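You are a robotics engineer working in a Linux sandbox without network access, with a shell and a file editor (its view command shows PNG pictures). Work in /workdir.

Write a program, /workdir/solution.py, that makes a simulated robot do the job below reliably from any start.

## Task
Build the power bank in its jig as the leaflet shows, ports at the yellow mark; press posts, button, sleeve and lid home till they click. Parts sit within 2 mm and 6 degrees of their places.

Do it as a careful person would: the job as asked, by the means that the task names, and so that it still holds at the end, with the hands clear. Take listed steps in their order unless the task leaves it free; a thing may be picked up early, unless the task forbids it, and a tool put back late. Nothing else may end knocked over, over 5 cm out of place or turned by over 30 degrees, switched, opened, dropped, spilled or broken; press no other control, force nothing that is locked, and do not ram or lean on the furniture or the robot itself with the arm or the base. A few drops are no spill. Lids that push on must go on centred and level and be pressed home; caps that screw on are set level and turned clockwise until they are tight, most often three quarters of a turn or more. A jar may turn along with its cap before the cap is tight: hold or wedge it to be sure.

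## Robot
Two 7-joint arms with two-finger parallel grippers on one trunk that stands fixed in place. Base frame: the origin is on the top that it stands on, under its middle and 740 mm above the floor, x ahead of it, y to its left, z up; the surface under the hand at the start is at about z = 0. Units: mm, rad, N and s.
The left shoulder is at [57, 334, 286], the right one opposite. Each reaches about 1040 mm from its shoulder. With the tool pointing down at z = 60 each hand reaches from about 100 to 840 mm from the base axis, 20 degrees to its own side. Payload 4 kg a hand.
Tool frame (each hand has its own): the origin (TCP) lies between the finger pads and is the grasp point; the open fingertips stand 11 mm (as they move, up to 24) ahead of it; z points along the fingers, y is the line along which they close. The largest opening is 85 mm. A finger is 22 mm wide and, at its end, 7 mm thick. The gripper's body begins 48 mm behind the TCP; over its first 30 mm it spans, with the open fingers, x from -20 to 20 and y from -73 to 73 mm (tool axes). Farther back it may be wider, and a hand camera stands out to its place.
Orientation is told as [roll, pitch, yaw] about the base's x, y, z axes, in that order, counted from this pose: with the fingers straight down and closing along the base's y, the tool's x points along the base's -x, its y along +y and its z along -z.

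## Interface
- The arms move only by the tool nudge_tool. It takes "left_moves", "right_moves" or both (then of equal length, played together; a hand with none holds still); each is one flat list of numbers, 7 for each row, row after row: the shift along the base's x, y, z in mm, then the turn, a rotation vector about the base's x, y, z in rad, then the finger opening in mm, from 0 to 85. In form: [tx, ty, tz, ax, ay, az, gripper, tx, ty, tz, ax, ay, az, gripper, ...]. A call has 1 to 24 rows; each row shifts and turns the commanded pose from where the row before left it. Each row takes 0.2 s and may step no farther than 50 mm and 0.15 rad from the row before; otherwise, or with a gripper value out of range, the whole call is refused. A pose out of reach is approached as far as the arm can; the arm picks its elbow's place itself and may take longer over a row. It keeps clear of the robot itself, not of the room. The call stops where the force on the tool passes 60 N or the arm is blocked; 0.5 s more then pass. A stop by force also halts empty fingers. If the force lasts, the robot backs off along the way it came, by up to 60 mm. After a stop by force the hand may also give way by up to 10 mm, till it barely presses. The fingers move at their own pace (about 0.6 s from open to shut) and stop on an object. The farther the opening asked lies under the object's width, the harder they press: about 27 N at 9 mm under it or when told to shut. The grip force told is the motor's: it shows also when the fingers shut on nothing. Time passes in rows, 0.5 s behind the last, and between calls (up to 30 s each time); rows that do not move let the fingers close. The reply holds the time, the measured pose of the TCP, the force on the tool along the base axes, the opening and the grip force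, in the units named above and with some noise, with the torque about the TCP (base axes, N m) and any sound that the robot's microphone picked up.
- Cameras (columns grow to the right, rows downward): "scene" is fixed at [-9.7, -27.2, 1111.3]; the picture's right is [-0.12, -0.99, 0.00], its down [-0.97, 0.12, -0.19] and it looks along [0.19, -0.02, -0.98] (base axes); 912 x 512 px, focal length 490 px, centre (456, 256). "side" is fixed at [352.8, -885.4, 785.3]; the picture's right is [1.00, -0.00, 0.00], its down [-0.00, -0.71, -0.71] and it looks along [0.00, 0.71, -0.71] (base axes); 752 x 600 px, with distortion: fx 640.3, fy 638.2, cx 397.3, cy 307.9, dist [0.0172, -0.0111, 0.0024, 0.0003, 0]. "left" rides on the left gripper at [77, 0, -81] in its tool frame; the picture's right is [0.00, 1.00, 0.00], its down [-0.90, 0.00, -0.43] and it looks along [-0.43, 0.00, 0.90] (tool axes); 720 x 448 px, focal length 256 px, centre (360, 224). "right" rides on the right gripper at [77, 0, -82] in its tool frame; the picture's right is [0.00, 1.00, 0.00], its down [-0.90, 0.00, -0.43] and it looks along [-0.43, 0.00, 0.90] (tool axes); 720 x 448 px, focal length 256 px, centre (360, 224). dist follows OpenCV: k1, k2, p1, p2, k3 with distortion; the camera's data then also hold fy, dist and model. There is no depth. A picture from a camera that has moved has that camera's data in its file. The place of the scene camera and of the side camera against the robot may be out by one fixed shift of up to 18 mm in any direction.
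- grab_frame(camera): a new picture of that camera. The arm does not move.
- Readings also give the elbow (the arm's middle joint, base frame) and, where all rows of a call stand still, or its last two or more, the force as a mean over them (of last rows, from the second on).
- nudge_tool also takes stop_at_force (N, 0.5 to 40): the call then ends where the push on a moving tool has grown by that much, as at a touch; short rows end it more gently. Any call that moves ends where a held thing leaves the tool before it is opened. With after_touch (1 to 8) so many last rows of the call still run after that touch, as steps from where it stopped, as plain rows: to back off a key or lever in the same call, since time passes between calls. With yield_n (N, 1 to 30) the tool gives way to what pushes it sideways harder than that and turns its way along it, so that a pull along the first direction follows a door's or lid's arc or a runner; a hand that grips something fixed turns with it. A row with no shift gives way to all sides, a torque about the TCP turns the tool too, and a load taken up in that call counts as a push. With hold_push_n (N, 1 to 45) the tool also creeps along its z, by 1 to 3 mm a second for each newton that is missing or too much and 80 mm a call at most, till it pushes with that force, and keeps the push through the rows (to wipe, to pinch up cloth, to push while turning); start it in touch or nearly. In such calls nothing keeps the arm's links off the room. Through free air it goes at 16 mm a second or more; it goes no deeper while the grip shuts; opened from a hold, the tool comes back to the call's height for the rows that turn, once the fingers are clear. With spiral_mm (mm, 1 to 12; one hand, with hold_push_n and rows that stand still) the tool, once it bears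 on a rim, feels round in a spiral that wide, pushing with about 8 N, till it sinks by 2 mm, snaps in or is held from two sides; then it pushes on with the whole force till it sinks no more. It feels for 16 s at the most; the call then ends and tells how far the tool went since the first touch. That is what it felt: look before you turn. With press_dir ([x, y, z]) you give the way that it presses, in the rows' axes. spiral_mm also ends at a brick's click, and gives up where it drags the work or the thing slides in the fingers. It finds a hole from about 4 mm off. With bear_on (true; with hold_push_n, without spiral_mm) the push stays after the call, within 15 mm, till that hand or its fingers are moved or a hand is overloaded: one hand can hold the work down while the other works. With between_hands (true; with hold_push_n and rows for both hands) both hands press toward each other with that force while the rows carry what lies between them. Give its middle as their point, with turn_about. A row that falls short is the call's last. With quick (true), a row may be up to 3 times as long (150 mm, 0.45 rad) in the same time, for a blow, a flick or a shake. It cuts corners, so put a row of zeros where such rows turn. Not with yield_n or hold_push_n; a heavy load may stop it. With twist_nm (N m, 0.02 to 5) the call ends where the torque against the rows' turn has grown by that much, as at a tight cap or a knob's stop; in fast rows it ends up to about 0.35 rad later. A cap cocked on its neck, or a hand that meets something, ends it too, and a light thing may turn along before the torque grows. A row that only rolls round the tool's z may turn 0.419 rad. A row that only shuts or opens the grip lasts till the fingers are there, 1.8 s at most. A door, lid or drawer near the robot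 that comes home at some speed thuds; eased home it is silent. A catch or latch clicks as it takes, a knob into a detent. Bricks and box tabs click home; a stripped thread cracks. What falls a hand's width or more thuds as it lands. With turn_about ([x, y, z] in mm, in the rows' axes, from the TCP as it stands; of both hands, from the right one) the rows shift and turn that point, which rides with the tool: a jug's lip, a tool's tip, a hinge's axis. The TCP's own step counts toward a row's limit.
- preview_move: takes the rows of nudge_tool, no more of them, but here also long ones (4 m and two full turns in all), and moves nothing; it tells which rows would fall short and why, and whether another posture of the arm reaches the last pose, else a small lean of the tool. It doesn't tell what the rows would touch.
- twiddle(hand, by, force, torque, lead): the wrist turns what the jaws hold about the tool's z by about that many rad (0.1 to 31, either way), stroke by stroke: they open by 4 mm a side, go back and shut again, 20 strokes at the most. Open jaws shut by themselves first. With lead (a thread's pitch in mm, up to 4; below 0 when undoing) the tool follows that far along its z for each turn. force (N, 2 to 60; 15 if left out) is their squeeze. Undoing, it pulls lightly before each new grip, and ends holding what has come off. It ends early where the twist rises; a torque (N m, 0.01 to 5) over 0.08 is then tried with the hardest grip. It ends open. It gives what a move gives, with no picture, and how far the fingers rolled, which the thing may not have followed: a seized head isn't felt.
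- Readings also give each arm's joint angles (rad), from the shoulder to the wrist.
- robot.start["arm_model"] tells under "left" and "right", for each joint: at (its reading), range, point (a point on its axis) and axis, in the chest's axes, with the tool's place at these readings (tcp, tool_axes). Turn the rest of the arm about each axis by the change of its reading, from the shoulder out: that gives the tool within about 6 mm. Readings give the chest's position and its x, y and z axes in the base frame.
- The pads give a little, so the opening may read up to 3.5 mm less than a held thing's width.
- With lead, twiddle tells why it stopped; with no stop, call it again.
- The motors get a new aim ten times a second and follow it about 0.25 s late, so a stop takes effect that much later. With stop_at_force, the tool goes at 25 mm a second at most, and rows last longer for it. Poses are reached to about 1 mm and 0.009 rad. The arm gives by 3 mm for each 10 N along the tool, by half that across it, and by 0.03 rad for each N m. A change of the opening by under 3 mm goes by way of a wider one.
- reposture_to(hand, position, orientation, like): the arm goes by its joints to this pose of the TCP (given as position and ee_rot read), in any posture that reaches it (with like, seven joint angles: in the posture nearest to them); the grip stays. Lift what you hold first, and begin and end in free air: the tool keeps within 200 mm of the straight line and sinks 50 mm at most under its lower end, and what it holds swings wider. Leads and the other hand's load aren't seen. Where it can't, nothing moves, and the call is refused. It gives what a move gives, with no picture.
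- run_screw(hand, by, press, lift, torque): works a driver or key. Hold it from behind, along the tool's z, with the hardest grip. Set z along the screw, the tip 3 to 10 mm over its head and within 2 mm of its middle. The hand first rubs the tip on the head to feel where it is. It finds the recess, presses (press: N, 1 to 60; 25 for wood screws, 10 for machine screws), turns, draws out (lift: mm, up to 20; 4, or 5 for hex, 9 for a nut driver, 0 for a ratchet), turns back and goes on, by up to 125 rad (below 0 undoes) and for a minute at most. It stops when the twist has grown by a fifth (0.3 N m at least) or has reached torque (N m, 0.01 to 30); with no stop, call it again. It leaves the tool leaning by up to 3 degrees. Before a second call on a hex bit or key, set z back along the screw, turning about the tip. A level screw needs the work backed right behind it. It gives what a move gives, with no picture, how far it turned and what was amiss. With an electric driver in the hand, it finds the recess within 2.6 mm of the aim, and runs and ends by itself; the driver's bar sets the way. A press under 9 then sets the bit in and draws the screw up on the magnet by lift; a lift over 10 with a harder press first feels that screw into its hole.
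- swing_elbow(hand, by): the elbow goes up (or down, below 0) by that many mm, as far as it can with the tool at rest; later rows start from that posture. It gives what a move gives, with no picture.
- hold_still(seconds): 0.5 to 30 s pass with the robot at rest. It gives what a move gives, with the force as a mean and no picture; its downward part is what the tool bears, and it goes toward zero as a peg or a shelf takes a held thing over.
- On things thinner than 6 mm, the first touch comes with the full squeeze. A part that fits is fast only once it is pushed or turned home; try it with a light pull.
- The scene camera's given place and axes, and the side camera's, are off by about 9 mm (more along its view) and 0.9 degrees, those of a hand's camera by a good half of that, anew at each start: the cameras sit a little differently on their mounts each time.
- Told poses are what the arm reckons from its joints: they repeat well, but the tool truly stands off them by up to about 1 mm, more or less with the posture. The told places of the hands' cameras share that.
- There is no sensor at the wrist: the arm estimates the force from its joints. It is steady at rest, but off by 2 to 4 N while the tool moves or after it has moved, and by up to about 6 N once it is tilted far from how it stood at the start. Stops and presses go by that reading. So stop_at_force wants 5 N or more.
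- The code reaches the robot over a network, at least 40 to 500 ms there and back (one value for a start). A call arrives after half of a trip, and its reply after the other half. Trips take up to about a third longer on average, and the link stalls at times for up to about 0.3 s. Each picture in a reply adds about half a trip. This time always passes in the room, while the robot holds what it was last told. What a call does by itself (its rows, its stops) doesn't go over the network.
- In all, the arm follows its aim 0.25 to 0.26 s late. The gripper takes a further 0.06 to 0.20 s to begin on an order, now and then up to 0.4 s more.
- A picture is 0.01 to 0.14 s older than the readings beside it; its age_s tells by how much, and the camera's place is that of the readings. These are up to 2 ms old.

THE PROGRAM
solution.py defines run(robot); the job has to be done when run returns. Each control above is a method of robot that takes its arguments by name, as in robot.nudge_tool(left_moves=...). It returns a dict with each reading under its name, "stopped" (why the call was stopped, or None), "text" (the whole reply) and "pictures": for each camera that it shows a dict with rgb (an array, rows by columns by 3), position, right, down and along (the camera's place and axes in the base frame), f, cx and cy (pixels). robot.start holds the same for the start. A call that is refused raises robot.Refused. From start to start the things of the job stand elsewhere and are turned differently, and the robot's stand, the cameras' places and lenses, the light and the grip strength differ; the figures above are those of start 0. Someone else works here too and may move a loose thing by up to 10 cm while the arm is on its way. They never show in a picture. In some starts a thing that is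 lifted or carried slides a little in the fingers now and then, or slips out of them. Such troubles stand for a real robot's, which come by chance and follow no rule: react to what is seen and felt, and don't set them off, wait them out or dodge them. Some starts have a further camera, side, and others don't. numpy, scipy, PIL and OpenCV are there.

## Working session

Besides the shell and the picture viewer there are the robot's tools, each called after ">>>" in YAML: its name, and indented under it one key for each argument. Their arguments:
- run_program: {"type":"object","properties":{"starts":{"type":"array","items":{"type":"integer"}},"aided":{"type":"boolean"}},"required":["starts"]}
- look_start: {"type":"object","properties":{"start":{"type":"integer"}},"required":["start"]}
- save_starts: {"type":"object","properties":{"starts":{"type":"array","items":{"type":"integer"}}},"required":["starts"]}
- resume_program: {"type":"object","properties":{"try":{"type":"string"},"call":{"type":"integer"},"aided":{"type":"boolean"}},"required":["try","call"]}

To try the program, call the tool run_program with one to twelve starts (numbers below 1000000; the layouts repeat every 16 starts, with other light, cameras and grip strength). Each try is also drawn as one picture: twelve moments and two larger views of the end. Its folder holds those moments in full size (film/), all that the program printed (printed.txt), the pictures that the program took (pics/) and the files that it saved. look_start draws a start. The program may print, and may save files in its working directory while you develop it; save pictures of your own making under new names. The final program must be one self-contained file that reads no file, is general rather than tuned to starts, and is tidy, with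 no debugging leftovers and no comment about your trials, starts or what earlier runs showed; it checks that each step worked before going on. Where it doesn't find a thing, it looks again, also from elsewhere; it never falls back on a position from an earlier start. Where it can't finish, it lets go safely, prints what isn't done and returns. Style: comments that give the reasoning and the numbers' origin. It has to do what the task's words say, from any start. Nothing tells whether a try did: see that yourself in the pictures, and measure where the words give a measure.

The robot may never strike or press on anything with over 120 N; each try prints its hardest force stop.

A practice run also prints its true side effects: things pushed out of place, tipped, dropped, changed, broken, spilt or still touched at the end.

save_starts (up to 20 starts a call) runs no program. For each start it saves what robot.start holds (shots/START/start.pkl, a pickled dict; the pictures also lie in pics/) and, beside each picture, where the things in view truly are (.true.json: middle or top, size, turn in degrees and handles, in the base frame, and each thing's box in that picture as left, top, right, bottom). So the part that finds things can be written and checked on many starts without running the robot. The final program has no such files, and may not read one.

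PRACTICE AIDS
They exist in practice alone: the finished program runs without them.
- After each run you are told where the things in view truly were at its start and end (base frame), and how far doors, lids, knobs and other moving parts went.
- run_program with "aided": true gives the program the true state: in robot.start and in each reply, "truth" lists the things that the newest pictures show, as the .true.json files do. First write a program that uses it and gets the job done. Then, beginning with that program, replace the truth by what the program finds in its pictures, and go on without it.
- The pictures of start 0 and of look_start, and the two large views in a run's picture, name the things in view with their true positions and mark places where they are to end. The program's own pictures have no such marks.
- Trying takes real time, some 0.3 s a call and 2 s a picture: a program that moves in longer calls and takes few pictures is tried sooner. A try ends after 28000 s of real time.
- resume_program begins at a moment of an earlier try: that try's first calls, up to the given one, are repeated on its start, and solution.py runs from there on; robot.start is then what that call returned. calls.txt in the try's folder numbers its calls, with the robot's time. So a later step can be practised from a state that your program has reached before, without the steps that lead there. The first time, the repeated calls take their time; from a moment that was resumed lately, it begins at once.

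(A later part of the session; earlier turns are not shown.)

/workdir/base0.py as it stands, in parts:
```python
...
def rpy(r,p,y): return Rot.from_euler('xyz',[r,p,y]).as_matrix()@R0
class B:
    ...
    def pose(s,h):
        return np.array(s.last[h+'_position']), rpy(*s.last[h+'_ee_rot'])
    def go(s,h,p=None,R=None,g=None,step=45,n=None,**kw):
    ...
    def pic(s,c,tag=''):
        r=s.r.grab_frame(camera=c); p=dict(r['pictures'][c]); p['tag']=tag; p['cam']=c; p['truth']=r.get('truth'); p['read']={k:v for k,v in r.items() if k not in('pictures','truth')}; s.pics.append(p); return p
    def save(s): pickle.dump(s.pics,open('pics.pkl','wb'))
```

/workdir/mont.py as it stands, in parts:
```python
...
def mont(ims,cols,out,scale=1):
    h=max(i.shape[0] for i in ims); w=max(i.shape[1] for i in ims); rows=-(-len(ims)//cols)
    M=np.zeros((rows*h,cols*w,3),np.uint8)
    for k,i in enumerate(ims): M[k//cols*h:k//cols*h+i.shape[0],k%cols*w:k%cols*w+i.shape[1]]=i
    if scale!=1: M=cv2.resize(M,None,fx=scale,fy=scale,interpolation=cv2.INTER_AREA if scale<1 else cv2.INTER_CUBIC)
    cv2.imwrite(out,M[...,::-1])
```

View /tmp/a.png

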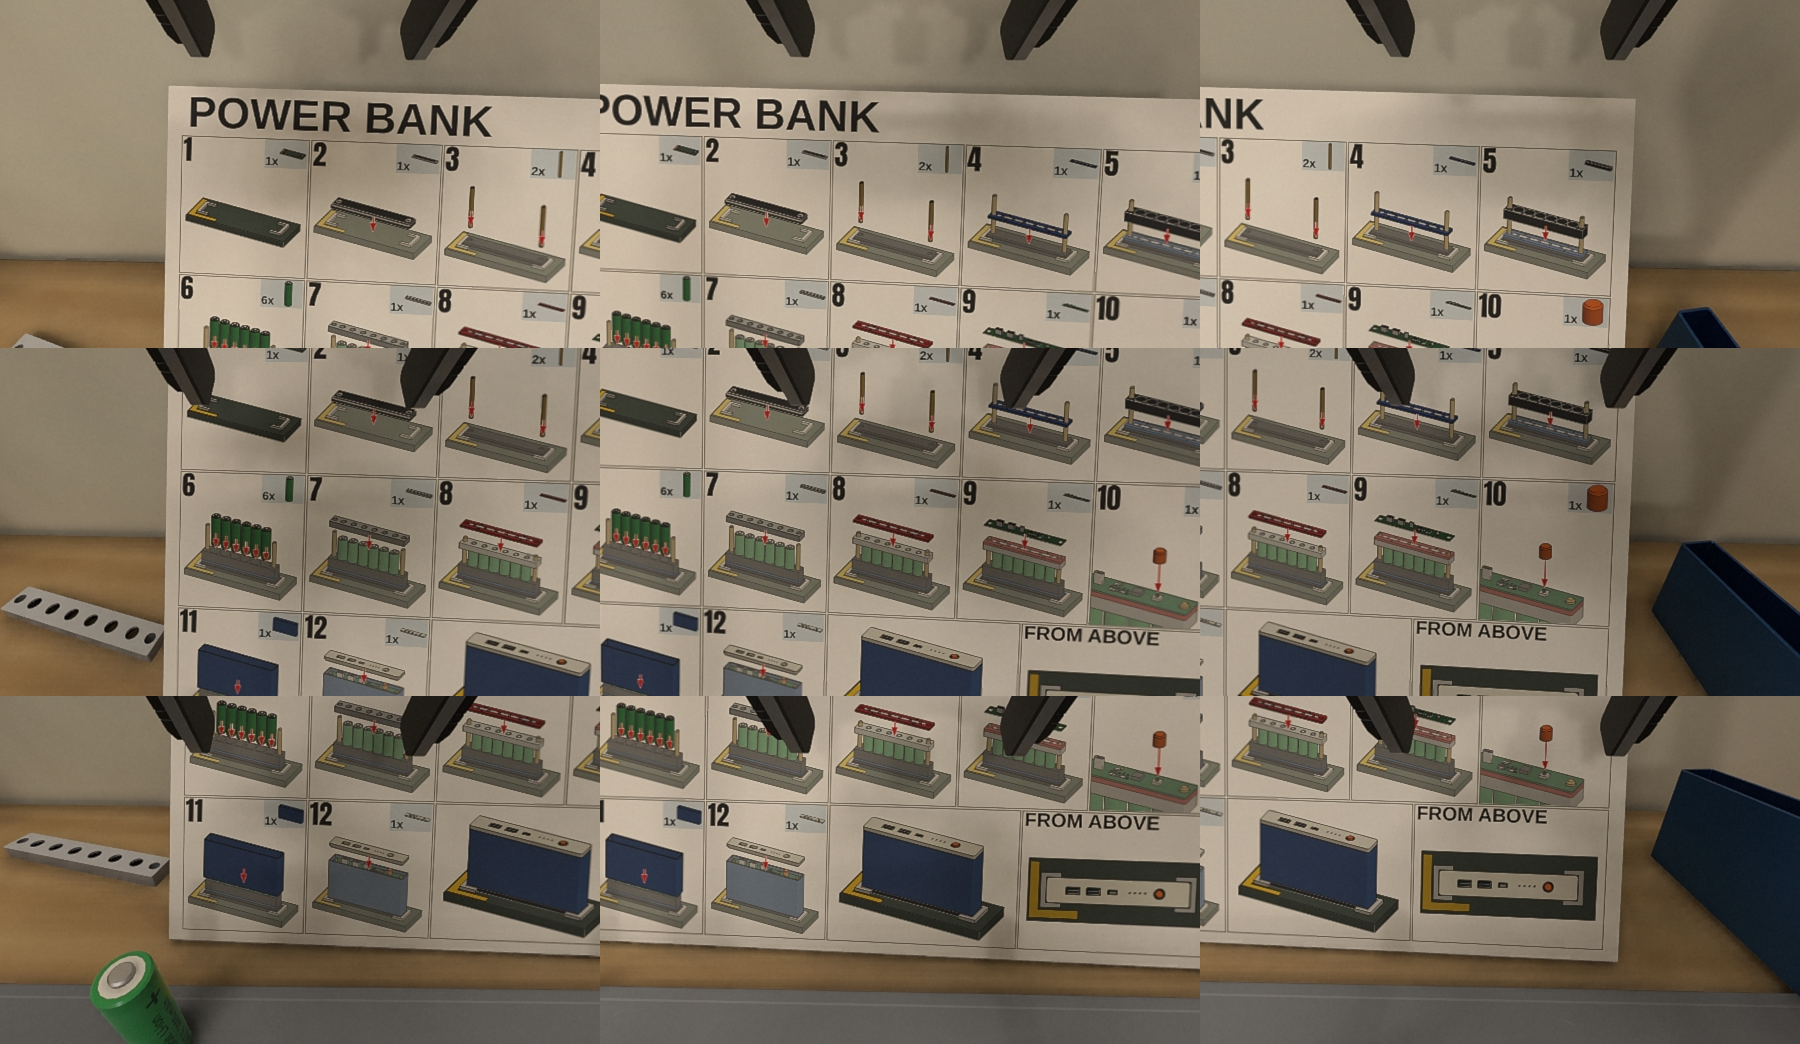

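View /workdir/runs/002_start0/film.png

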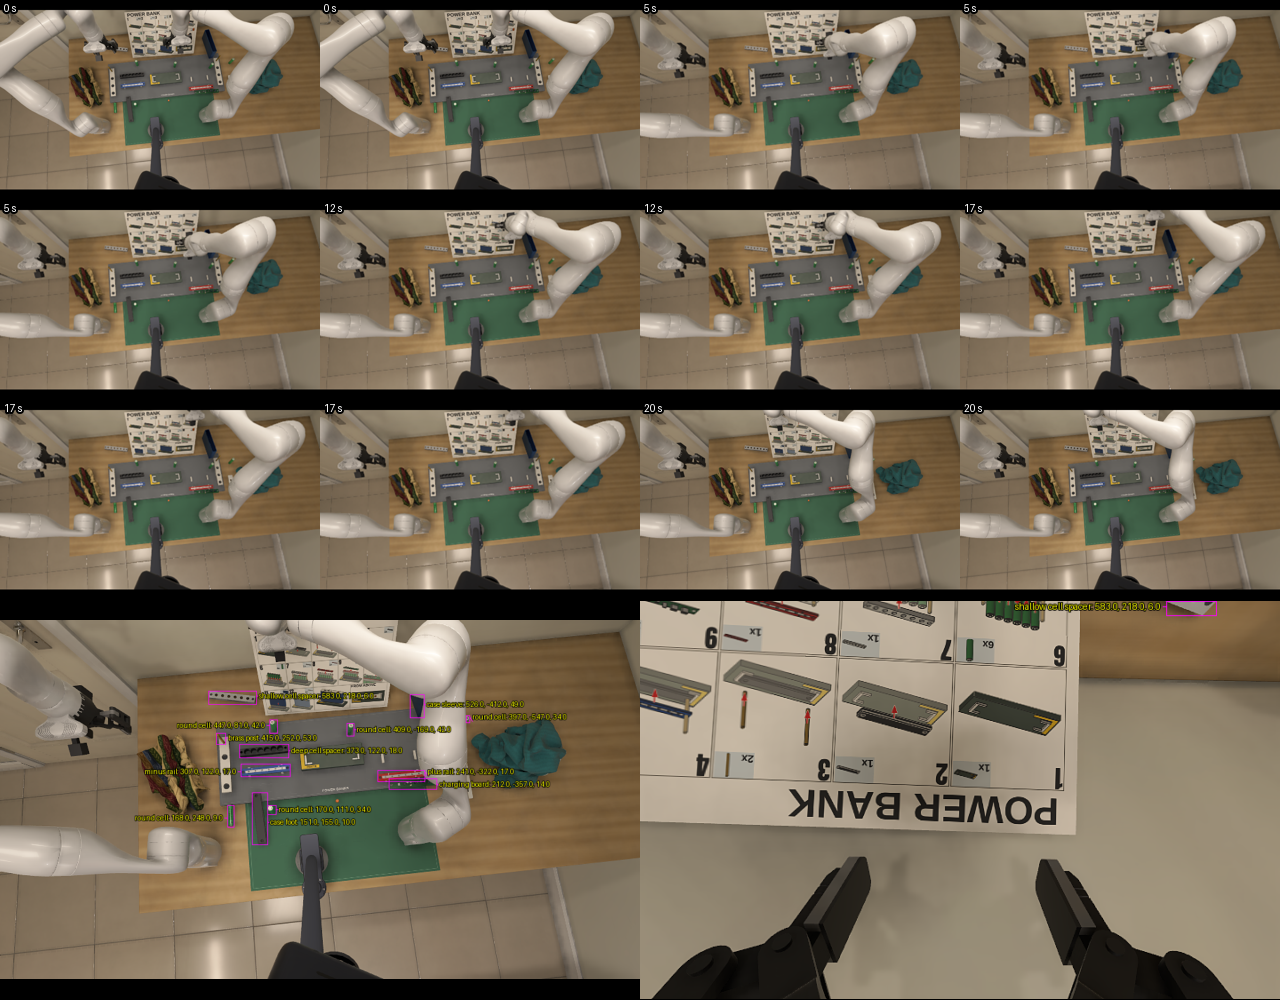

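```bash
cd /workdir; cat >> base0.py <<'E'
class B2(B):
    def __init__(s,robot):
        super().__init__(robot); s.yaw={h:s.last[h+'_ee_rot'][2] for h in('left','right')}
    def goy(s,h,p,yaw,pitch=0,roll=0,g=None,**kw):
        p0,Ra=s.pose(h); e=s.last[h+'_ee_rot']; y0=s.yaw[h]+(e[2]-s.yaw[h]+np.pi)%(2*np.pi)-np.pi
        if g is not None: s.grip[h]=g
        a=np.array([e[0],e[1],y0]); b=np.array([roll,pitch,yaw]); p=np.array(p,float)
        n=int(max(1,np.ceil(np.linalg.norm(p-p0)/45),np.ceil(np.abs(a-b).sum()/.14)))
        rows=[]
        for i in range(n):
            Rb=rpy(*(a+(b-a)*(i+1)/n)); rows.append([*((p-p0)/n),*Rot.from_matrix(Rb@Ra.T).as_rotvec(),s.grip[h]]); Ra=Rb
        rows.append([0]*6+[s.grip[h]])
        for i in range(0,len(rows),24):
            s.last=s.r.nudge_tool(**{h+'_moves':[float(x) for r in rows[i:i+24] for x in r]},**kw)
            if s.last['stopped']: print('STOP',s.last['stopped']); break
        s.yaw[h]=yaw
        err=s.pose(h)[0]-p
        if np.linalg.norm(err)>3: print('off',h,p,yaw,pitch,err,s.last[h+'_joint angles'])
    def look(s,h,t,d,yaw,tilt,tag='',roll=0):
        R=rpy(roll,.445-tilt,yaw); al=R@[-.43,0,.903]
        p=np.array(t)-al*d-R@[77,0,-81]
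        s.goy(h,p,yaw,.445-tilt,roll); q=s.pic(h,tag); q['read']={k:v for k,v in s.last.items() if k not in('pictures','truth')}; return q
    def up(s,h,z=170):
        p,R=s.pose(h)
        if p[2]<z: s.go(h,[p[0],p[1],z])
E
cat base0.py > solution.py; cat >> solution.py <<'E'
def run(robot):
    b=B2(robot); P=np.pi
    def views(h,name,t,vs):
        for d,yaw,tilt in vs:
            b.up(h,150)
            R=rpy(0,.445-tilt,yaw); p=np.array(t)-R@[-.43,0,.903]*d-R@[77,0,-81]
            b.goy(h,[p[0],p[1],max(150,p[2])],yaw,.445-tilt)
            b.look(h,t,d,yaw,tilt,name)
            print(name,b.last[h+'_joint angles'])
    b.goy('left',[350,400,300],0)
    J=[340,-100,20]
    cal=[(220,0,.445),(230,0,0),(220,P/2,.8),(220,P/2,0),(230,P,0),(220,1.5*P,0),(220,1.5*P,.7)]
    views('right','cal',J,cal)
    views('right','jig',[340,-180,20],[(135,1.5*P,0),(150,P/2,.9)])
    views('right','jig',[340,-20,20],[(135,P/2,0)])
    views('right','button',[181,-101,5],[(135,P/2,0),(150,P/2,.9)])
    views('right','board',[225,-340,15],[(135,P,0),(150,P,.9)])
    views('right','lid',[215,-545,5],[(135,P/2,0),(150,P/2,.9)])
    views('right','post',[415,-452,70],[(150,P/2,.9)])
    views('right','post',[415,-452,97],[(100,0,.445)])
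    views('right','sleeve',[526,-412,95],[(140,P/2,0),(150,P/2,.6),(150,0,.5)])
    b.up('right',250); b.goy('right',[350,-480,300],0)
    views('left','cal',J,cal)
    views('left','foot',[151,155,15],[(150,1.5*P,0),(170,1.5*P,.9)])
    views('left','cell',[168,248,9],[(135,1.5*P,0),(150,P,.9)])
    views('left','minus',[307,122,20],[(135,P,0),(150,0,.9)])
    views('left','deep',[373,122,28],[(135,0,0),(150,0,.7)])
    views('left','shallow',[583,218,12],[(135,0,0),(170,0,.8)])
    b.up('left',200)
    b.goy('left',[340,130,150],0)
    for g in (85,60,40,24,10,0):
        b.go('left',g=g,n=4); q=b.pic('left','grip'); q['read']=dict(b.last)
    b.save()
E
```

```text
(no output)
```

>>> run_program:
  starts: [0]

```text
start 0: the program ran to its end; ended at 173 s after 161 calls; force stops 0; side effects: none; picture: runs/003_start0/film.png
truly, at the start (base frame, mm): case foot middle [151.0, 155.0, 10.0], turned -177.0 degrees; minus rail middle [307.0, 122.0, 17.0], turned -90.0 degrees; deep cell spacer middle [373.0, 122.0, 18.0], turned -90.0 degrees; shallow cell spacer middle [583.0, 218.0, 6.0], turned -103.0 degrees; plus rail middle [241.0, -322.0, 17.0], turned -90.0 degrees; charging board middle [212.0, -357.0, 14.0], turned 88.0 degrees; round cell middle [168.0, 248.0, 9.0], turned 90.0 degrees; round cell middle [447.0, 81.0, 42.0], turned -7.0 degrees; round cell middle [170.0, 111.0, 34.0], turned -153.0 degrees; round cell middle [375.0, -405.0, 42.0], turned 142.0 degrees; round cell middle [397.0, -547.0, 34.0], turned 110.0 degrees; round cell middle [409.0, -169.0, 42.0], turned -97.0 degrees; brass post middle [415.0, 252.0, 53.0], turned -90.0 degrees; brass post middle [415.0, -452.0, 53.0], turned -90.0 degrees; push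 button middle [181.0, -101.0, 5.0], turned 18.0 degrees; case sleeve middle [526.0, -412.0, 49.0], turned 8.0 degrees
truly, at the end (base frame, mm): case foot middle [151.0, 155.0, 10.0], turned -177.0 degrees; minus rail middle [307.0, 122.0, 17.0], turned -90.0 degrees; deep cell spacer middle [373.0, 122.0, 18.0], turned -90.0 degrees; shallow cell spacer middle [583.0, 218.0, 6.0], turned -103.0 degrees; plus rail middle [241.0, -322.0, 17.0], turned -90.0 degrees; charging board middle [212.0, -357.0, 14.0], turned 88.0 degrees; round cell middle [168.0, 248.0, 9.0], turned 90.0 degrees; round cell middle [447.0, 81.0, 42.0], turned -7.0 degrees; round cell middle [170.0, 111.0, 34.0], turned -153.0 degrees; round cell middle [375.0, -405.0, 42.0], turned 142.0 degrees; round cell middle [397.0, -547.0, 34.0], turned 110.0 degrees; round cell middle [409.0, -169.0, 42.0], turned -97.0 degrees; brass post middle [415.0, 252.0, 53.0], turned -90.0 degrees; brass post middle [415.0, -452.0, 53.0], turned -90.0 degrees; push button middle [181.0, -101.0, 5.0], turned 18.0 degrees; case sleeve middle [526.0, -412.0, 49.0], turned 7.0 degrees
 1.34, 2.04, 3.061]
sleeve [-0.688, 1.374, -1.815, 1.632, 1.34, 2.04, 3.061]
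sleeve [-0.874, 1.225, -1.662, 1.653, 1.255, 1.59, 2.339]
cal [0.506, 0.827, -0.93, 1.538, 0.709, 1.14, 1.559]
cal [0.396, 1.117, -1.018, 1.033, 0.471, 1.552, 1.946]
cal [0.988, 1.061, -0.41, 0.827, 0.459, 1.658, 0.264]
cal [0.099, 0.7, -0.976, 1.984, 0.688, 0.438, 0.138]
cal [1.379, 0.553, 0.093, 1.796, 0.574, 0.759, -1.721]
cal [1.248, 1.025, 0.321, 0.864, -0.044, 1.658, -2.587]
cal [0.897, 0.485, 0.099, 1.901, -0.398, 0.6, -2.072]
foot [1.513, 0.62, 0.279, 2.166, -0.031, 0.803, -2.8]
off left [151.         183.36219436 150.        ] 4.71238898038469 -0.455 [ -0.4        -26.66219436  -0.5       ] [1.415, -0.058, 0.384, 2.534, -0.033, 0.595, -2.576]
off left [151.         183.36219436  81.84681018] 4.71238898038469 -0.455 [ -0.4        -26.86219436  67.65318982] [1.415, -0.056, 0.382, 2.532, -0.033, 0.597, -2.578]
foot [1.415, -0.056, 0.382, 2.532, -0.033, 0.597, -2.578]
cell [1.367, 0.623, 0.279, 2.44, 0.07, 0.503, -2.738]
off left [180.70046013 248.         150.        ] 3.141592653589793 -0.455 [ -6.20046013 -21.           0.9       ] [-0.675, -0.311, -1.169, 2.527, -0.319, 0.763, -1.141]
off left [180.70046013 248.          63.40359191] 3.141592653589793 -0.455 [ -5.30046013 -21.2         86.59640809] [-0.702, -0.3, -1.178, 2.529, -0.325, 0.757, -1.096]
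cell [-0.702, -0.3, -1.178, 2.529, -0.325, 0.757, -1.096]
off left [272.2876483  122.          48.76411244] 3.141592653589793 0.445 [ 0.6123517  -1.1        34.53588756] [-1.41, -0.517, -2.309, 2.532, -0.325, -0.002, -0.695]
minus [-1.41, -0.517, -2.309, 2.532, -0.325, -0.002, -0.695]
minus [-1.468, -0.588, -2.269, 2.522, 0.838, -0.094, 1.342]
deep [-2.597, -0.852, -2.836, 1.56, -0.37, 1.223, 3.063]
deep [-2.161, -0.463, -2.709, 2.253, -0.169, 0.258, 2.688]
STOP stopped in row 6 (left hand): the arm was blocked (forearm on something outside); the commanded pose is now the measured one
off left [617.7123517 218.        150.       ] 0 0.445 [-49.5123517 -20.          3.3      ] [-2.896, -0.874, -2.979, 1.051, -0.162, 1.534, 3.06]
STOP stopped in row 2 (left hand): the arm was blocked (forearm on something outside); the commanded pose is now the measured one
off left [617.7123517  218.          40.76411244] 0 0.445 [-49.0123517  -20.7        112.23588756] [-2.894, -0.874, -2.979, 1.051, -0.164, 1.532, 3.063]
shallow [-2.894, -0.874, -2.979, 1.051, -0.164, 1.532, 3.063]
shallow [-2.793, -0.6, -2.955, 1.967, -0.148, 0.232, 3.068]
```

```bash
cd /workdir; head -32 runs/003_start0/printed.txt | cut -c1-200; python3 -c "
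import pickle; from mont import *
P=pickle.load(open('runs/003_start0/pics.pkl','rb'))
print([(i,p['tag']) for i,p in enumerate(P)])
mont([p['rgb'] for p in P[7:15]],2,'/tmp/a.png')
mont([p['rgb'] for p in P[15:21]],2,'/tmp/b.png')
"
```

```text
cal [0.204, 0.435, -0.682, 2.058, 0.391, 0.778, 2.018]
cal [0.052, 0.789, -0.724, 1.566, 0.215, 1.306, 2.347]
cal [-0.637, 1.265, -1.796, 2.278, 1.232, 1.18, 3.035]
cal [0.307, 1.082, -1.304, 1.634, 0.979, 1.74, 2.911]
off right [ 305.23246472 -100.          150.        ] 3.141592653589793 0.445 [20.56753528 21.2        -0.6       ] [0.321, 1.279, -1.703, 1.885, 1.223, 2.047, 3.061]
off right [ 305.23246472 -100.          143.77877278] 3.141592653589793 0.445 [18.56753528 20.8         5.12122722] [0.325, 1.279, -1.703, 1.894, 1.223, 2.047, 3.063]
cal [0.325, 1.279, -1.703, 1.894, 1.223, 2.047, 3.063]
off right [ 340.         -134.76172649  150.        ] 4.71238898038469 0.445 [-16.1         54.96172649   0.        ] [0.323, 1.276, -1.707, 1.899, 1.223, 2.047, 3.067]
off right [ 340.         -134.76172649  133.77722958] 4.71238898038469 0.445 [-17.5         54.06172649  15.22277042] [0.328, 1.274, -1.702, 1.911, 1.225, 2.046, 3.06]
cal [0.328, 1.274, -1.702, 1.911, 1.225, 2.046, 3.06]
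off right [340.         -53.28993122 150.        ] 4.71238898038469 -0.25499999999999995 [-18.3        -27.31006878  -0.3       ] [0.328, 1.272, -1.709, 1.92, 1.227, 2.042, 3.067]
off right [340.         -53.28993122 129.41574418] 4.71238898038469 -0.25499999999999995 [-19.5        -27.21006878  20.28425582] [0.326, 1.283, -1.724, 1.932, 1.232, 2.051, 3.058]
cal [0.326, 1.283, -1.724, 1.932, 1.232, 2.051, 3.058]
off right [ 340.        -214.7123517  150.       ] 4.71238898038469 0.445 [-20.7       132.5123517  -1.1      ] [0.326, 1.283, -1.728, 1.946, 1.234, 2.049, 3.063]
off right [ 340.         -214.7123517    48.76411244] 4.71238898038469 0.445 [-21.9        131.8123517   99.43588756] [0.326, 1.283, -1.728, 1.955, 1.234, 2.047, 3.063]
jig [0.326, 1.283, -1.728, 1.955, 1.234, 2.047, 3.063]
jig [-0.665, 1.827, -2.087, 2.367, 1.428, 1.656, 3.035]
jig [0.483, 1.337, -1.311, 1.424, 1.175, 1.782, 2.864]
button [0.557, 1.278, -1.302, 1.937, 1.045, 1.534, 2.354]
off right [ 181.         -113.70046013  150.        ] 1.5707963267948966 -0.455 [0.         7.90046013 0.2       ] [-0.26, 0.916, -1.916, 2.525, 1.157, 0.986, 2.339]
off right [ 181.         -113.70046013   59.40359191] 1.5707963267948966 -0.455 [ 0.          8.10046013 90.79640809] [-0.258, 0.916, -1.916, 2.525, 1.157, 0.988, 2.339]
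button [-0.258, 0.916, -1.916, 2.525, 1.157, 0.988, 2.339]
off right [ 190.2876483 -340.         150.       ] 3.141592653589793 0.445 [ -3.5876483 112.1         0.6      ] [-0.152, 1.059, -2.133, 2.529, 0.833, 1.515, 3.06]
off right [ 190.2876483  -340.           43.76411244] 3.141592653589793 0.445 [ -3.6876483  112.3        106.73588756] [-0.152, 1.061, -2.133, 2.529, 0.833, 1.513, 3.058]
board [-0.152, 1.061, -2.133, 2.529, 0.833, 1.513, 3.058]
off right [ 237.70046013 -340.          150.        ] 3.141592653589793 -0.455 [-51.30046013 111.2          0.4       ] [-0.154, 1.082, -2.147, 2.527, 0.827, 1.531, 3.063]
off right [ 237.70046013 -340.           69.40359191] 3.141592653589793 -0.455 [-49.90046013 110.9         81.09640809] [-0.152, 1.093, -2.154, 2.527, 0.829, 1.543, 3.063]
board [-0.152, 1.093, -2.154, 2.527, 0.829, 1.543, 3.063]
off right [ 215.        -510.2876483  150.       ] 1.5707963267948966 0.445 [-26.5       279.1876483   0.3      ] [-0.162, 1.096, -2.159, 2.529, 0.826, 1.548, 3.065]
off right [ 215.         -510.2876483    33.76411244] 1.5707963267948966 0.445 [-25.7        278.0876483  116.53588756] [-0.169, 1.098, -2.161, 2.529, 0.826, 1.55, 3.063]
lid [-0.169, 1.098, -2.161, 2.529, 0.826, 1.55, 3.063]
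off right [ 215.         -557.70046013  150.        ] 1.5707963267948966 -0.455 [-2.5800000e+01  3.2460046e+02  2.0000000e-01] [-0.171, 1.098, -2.162, 2.531, 0.824, 1.55, 3.063]
[(0, 'cal'), (1, 'cal'), (2, 'cal'), (3, 'cal'), (4, 'cal'), (5, 'cal'), (6, 'cal'), (7, 'jig'), (8, 'jig'), (9, 'jig'), (10, 'button'), (11, 'button'), (12, 'board'), (13, 'board'), (14, 'lid'), (15, 'lid'), (16, 'post'), (17, 'post'), (18, 'sleeve'), (19, 'sleeve'), (20, 'sleeve'), (21, 'cal'), (22, 'cal'), (23, 'cal'), (24, 'cal'), (25, 'cal'), (26, 'cal'), (27, 'cal'), (28, 'foot'), (29, 'foot'), (30, 'cell'), (31, 'cell'), (32, 'minus'), (33, 'minus'), (34, 'deep'), (35, 'deep'), (36, 'shallow'), (37, 'shallow'), (38, 'grip'), (39, 'grip'), (40, 'grip'), (41, 'grip'), (42, 'grip'), (43, 'grip')]
```

View /tmp/a.png

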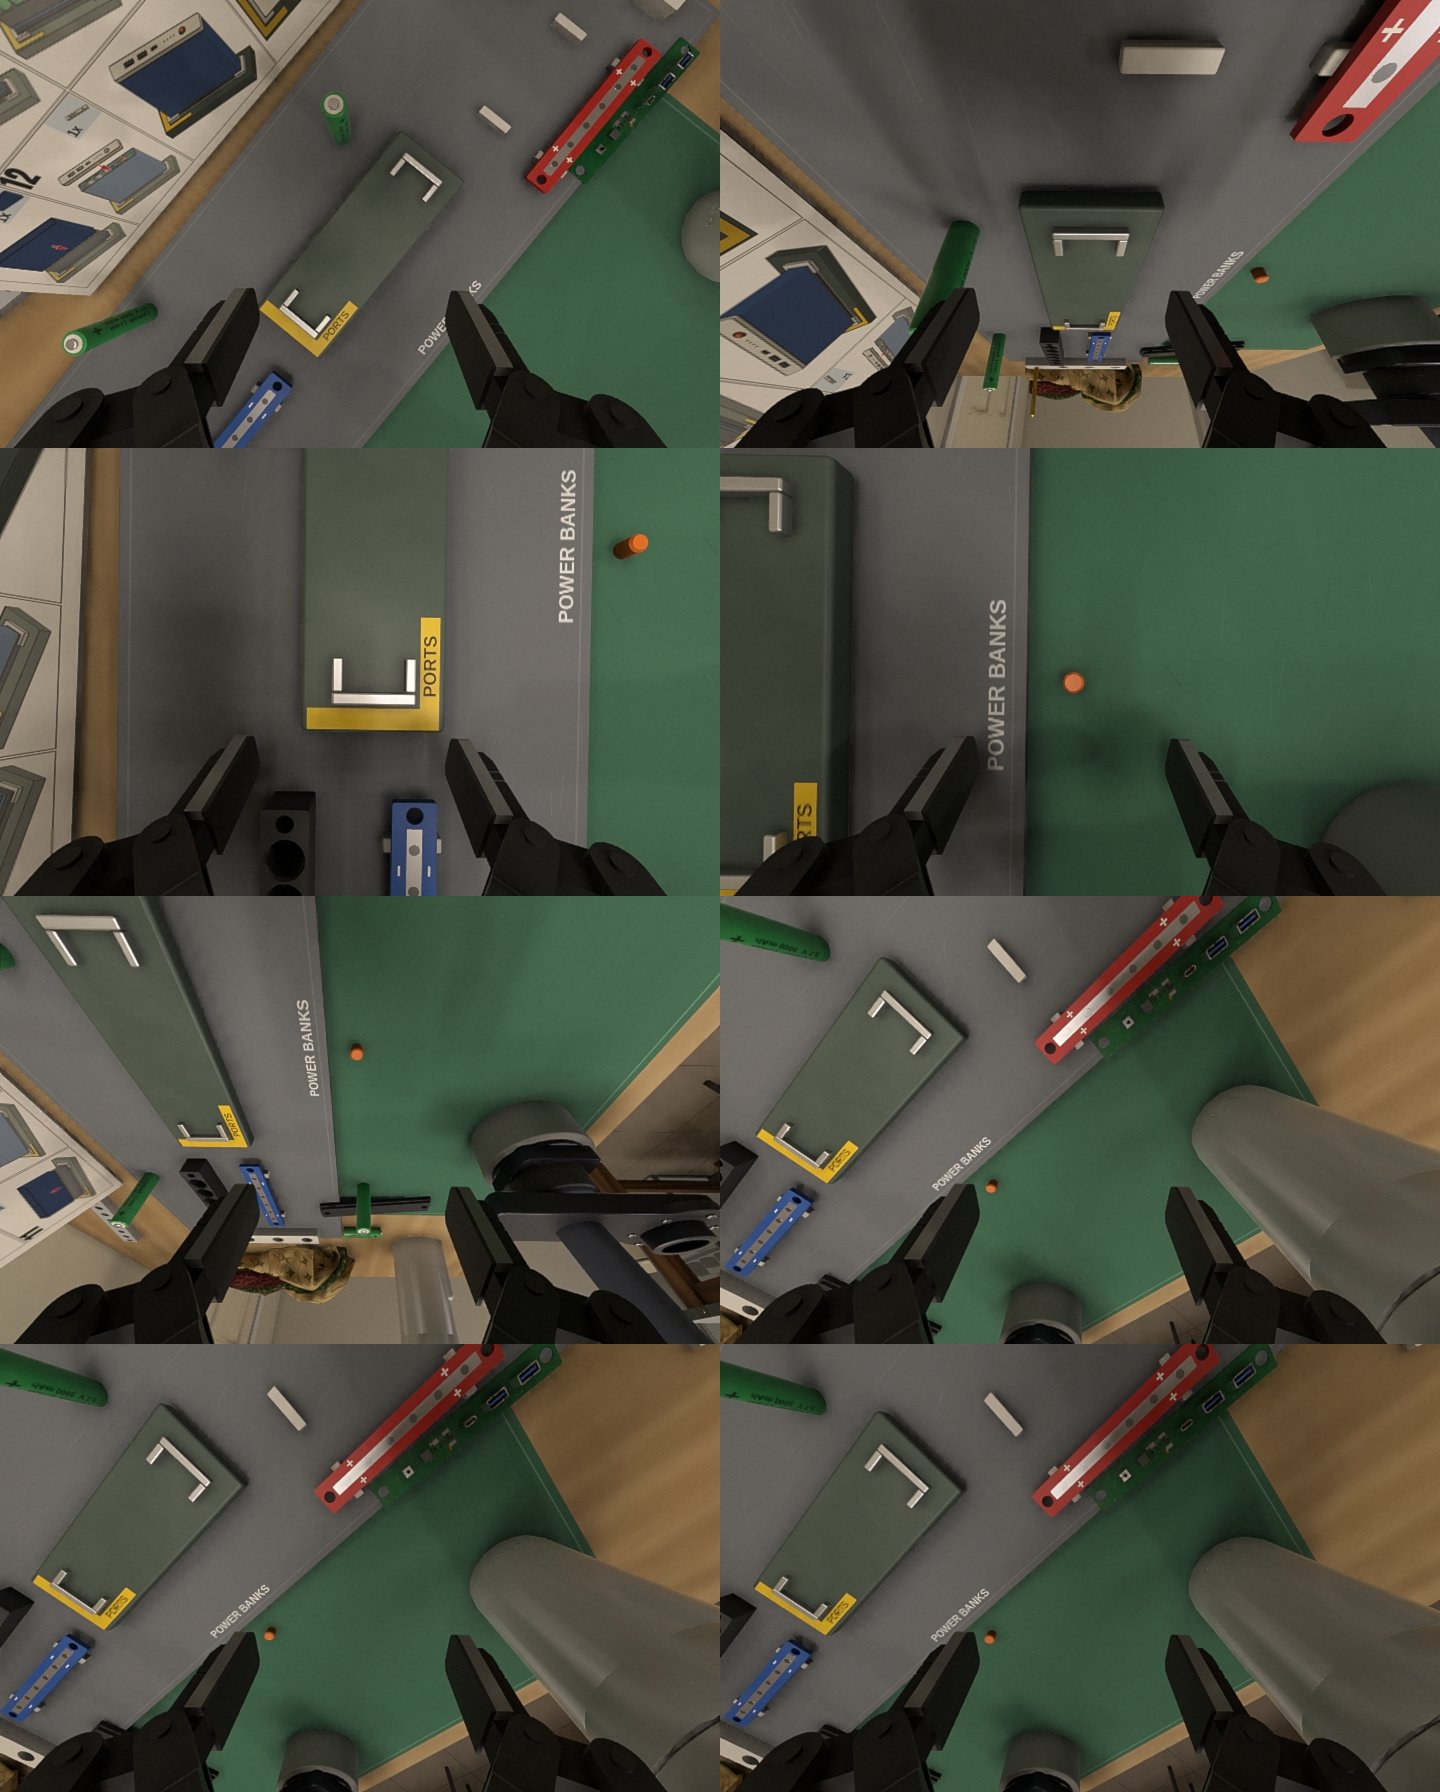

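```bash
cd /workdir; python3 -c "
import pickle; from mont import *
P=pickle.load(open('runs/003_start0/pics.pkl','rb'))
mont([P[i]['rgb'] for i in (28,30,34,35,41,43)],2,'/tmp/a.png')
"
```

```text
(no output)
```

View /tmp/a.png

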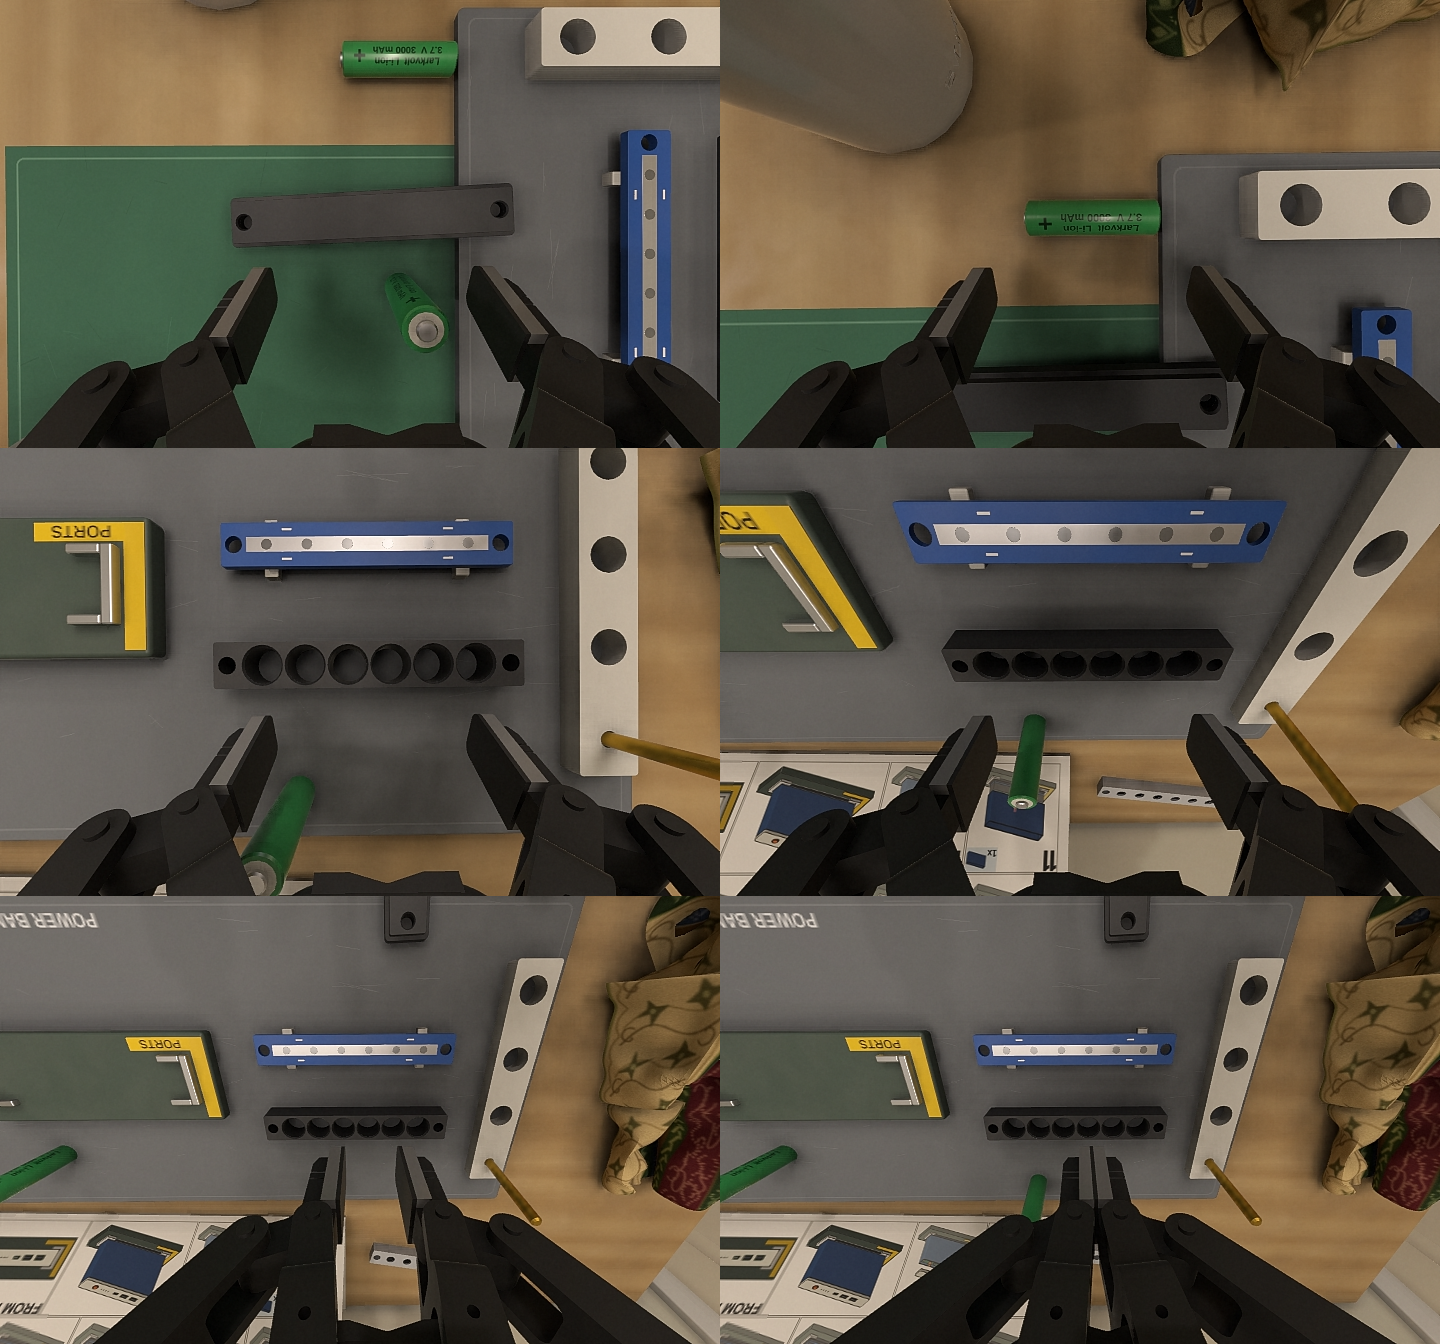

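>>> save_starts:
  starts: [16,18,19,22,23,999987]

```text
shots/16: start.pkl, pics/000_scene.true.json, pics/000_right.true.json, pics/000_left.true.json, pics/000_side.true.json
shots/18: start.pkl, pics/000_scene.true.json, pics/000_right.true.json, pics/000_left.true.json, pics/000_side.true.json
shots/19: start.pkl, pics/000_scene.true.json, pics/000_right.true.json, pics/000_left.true.json, pics/000_side.true.json
shots/22: start.pkl, pics/000_scene.true.json, pics/000_right.true.json, pics/000_left.true.json, pics/000_side.true.json
shots/23: start.pkl, pics/000_scene.true.json, pics/000_right.true.json, pics/000_left.true.json, pics/000_side.true.json
shots/999987: start.pkl, pics/000_scene.true.json, pics/000_right.true.json, pics/000_left.true.json, pics/000_side.true.json
```

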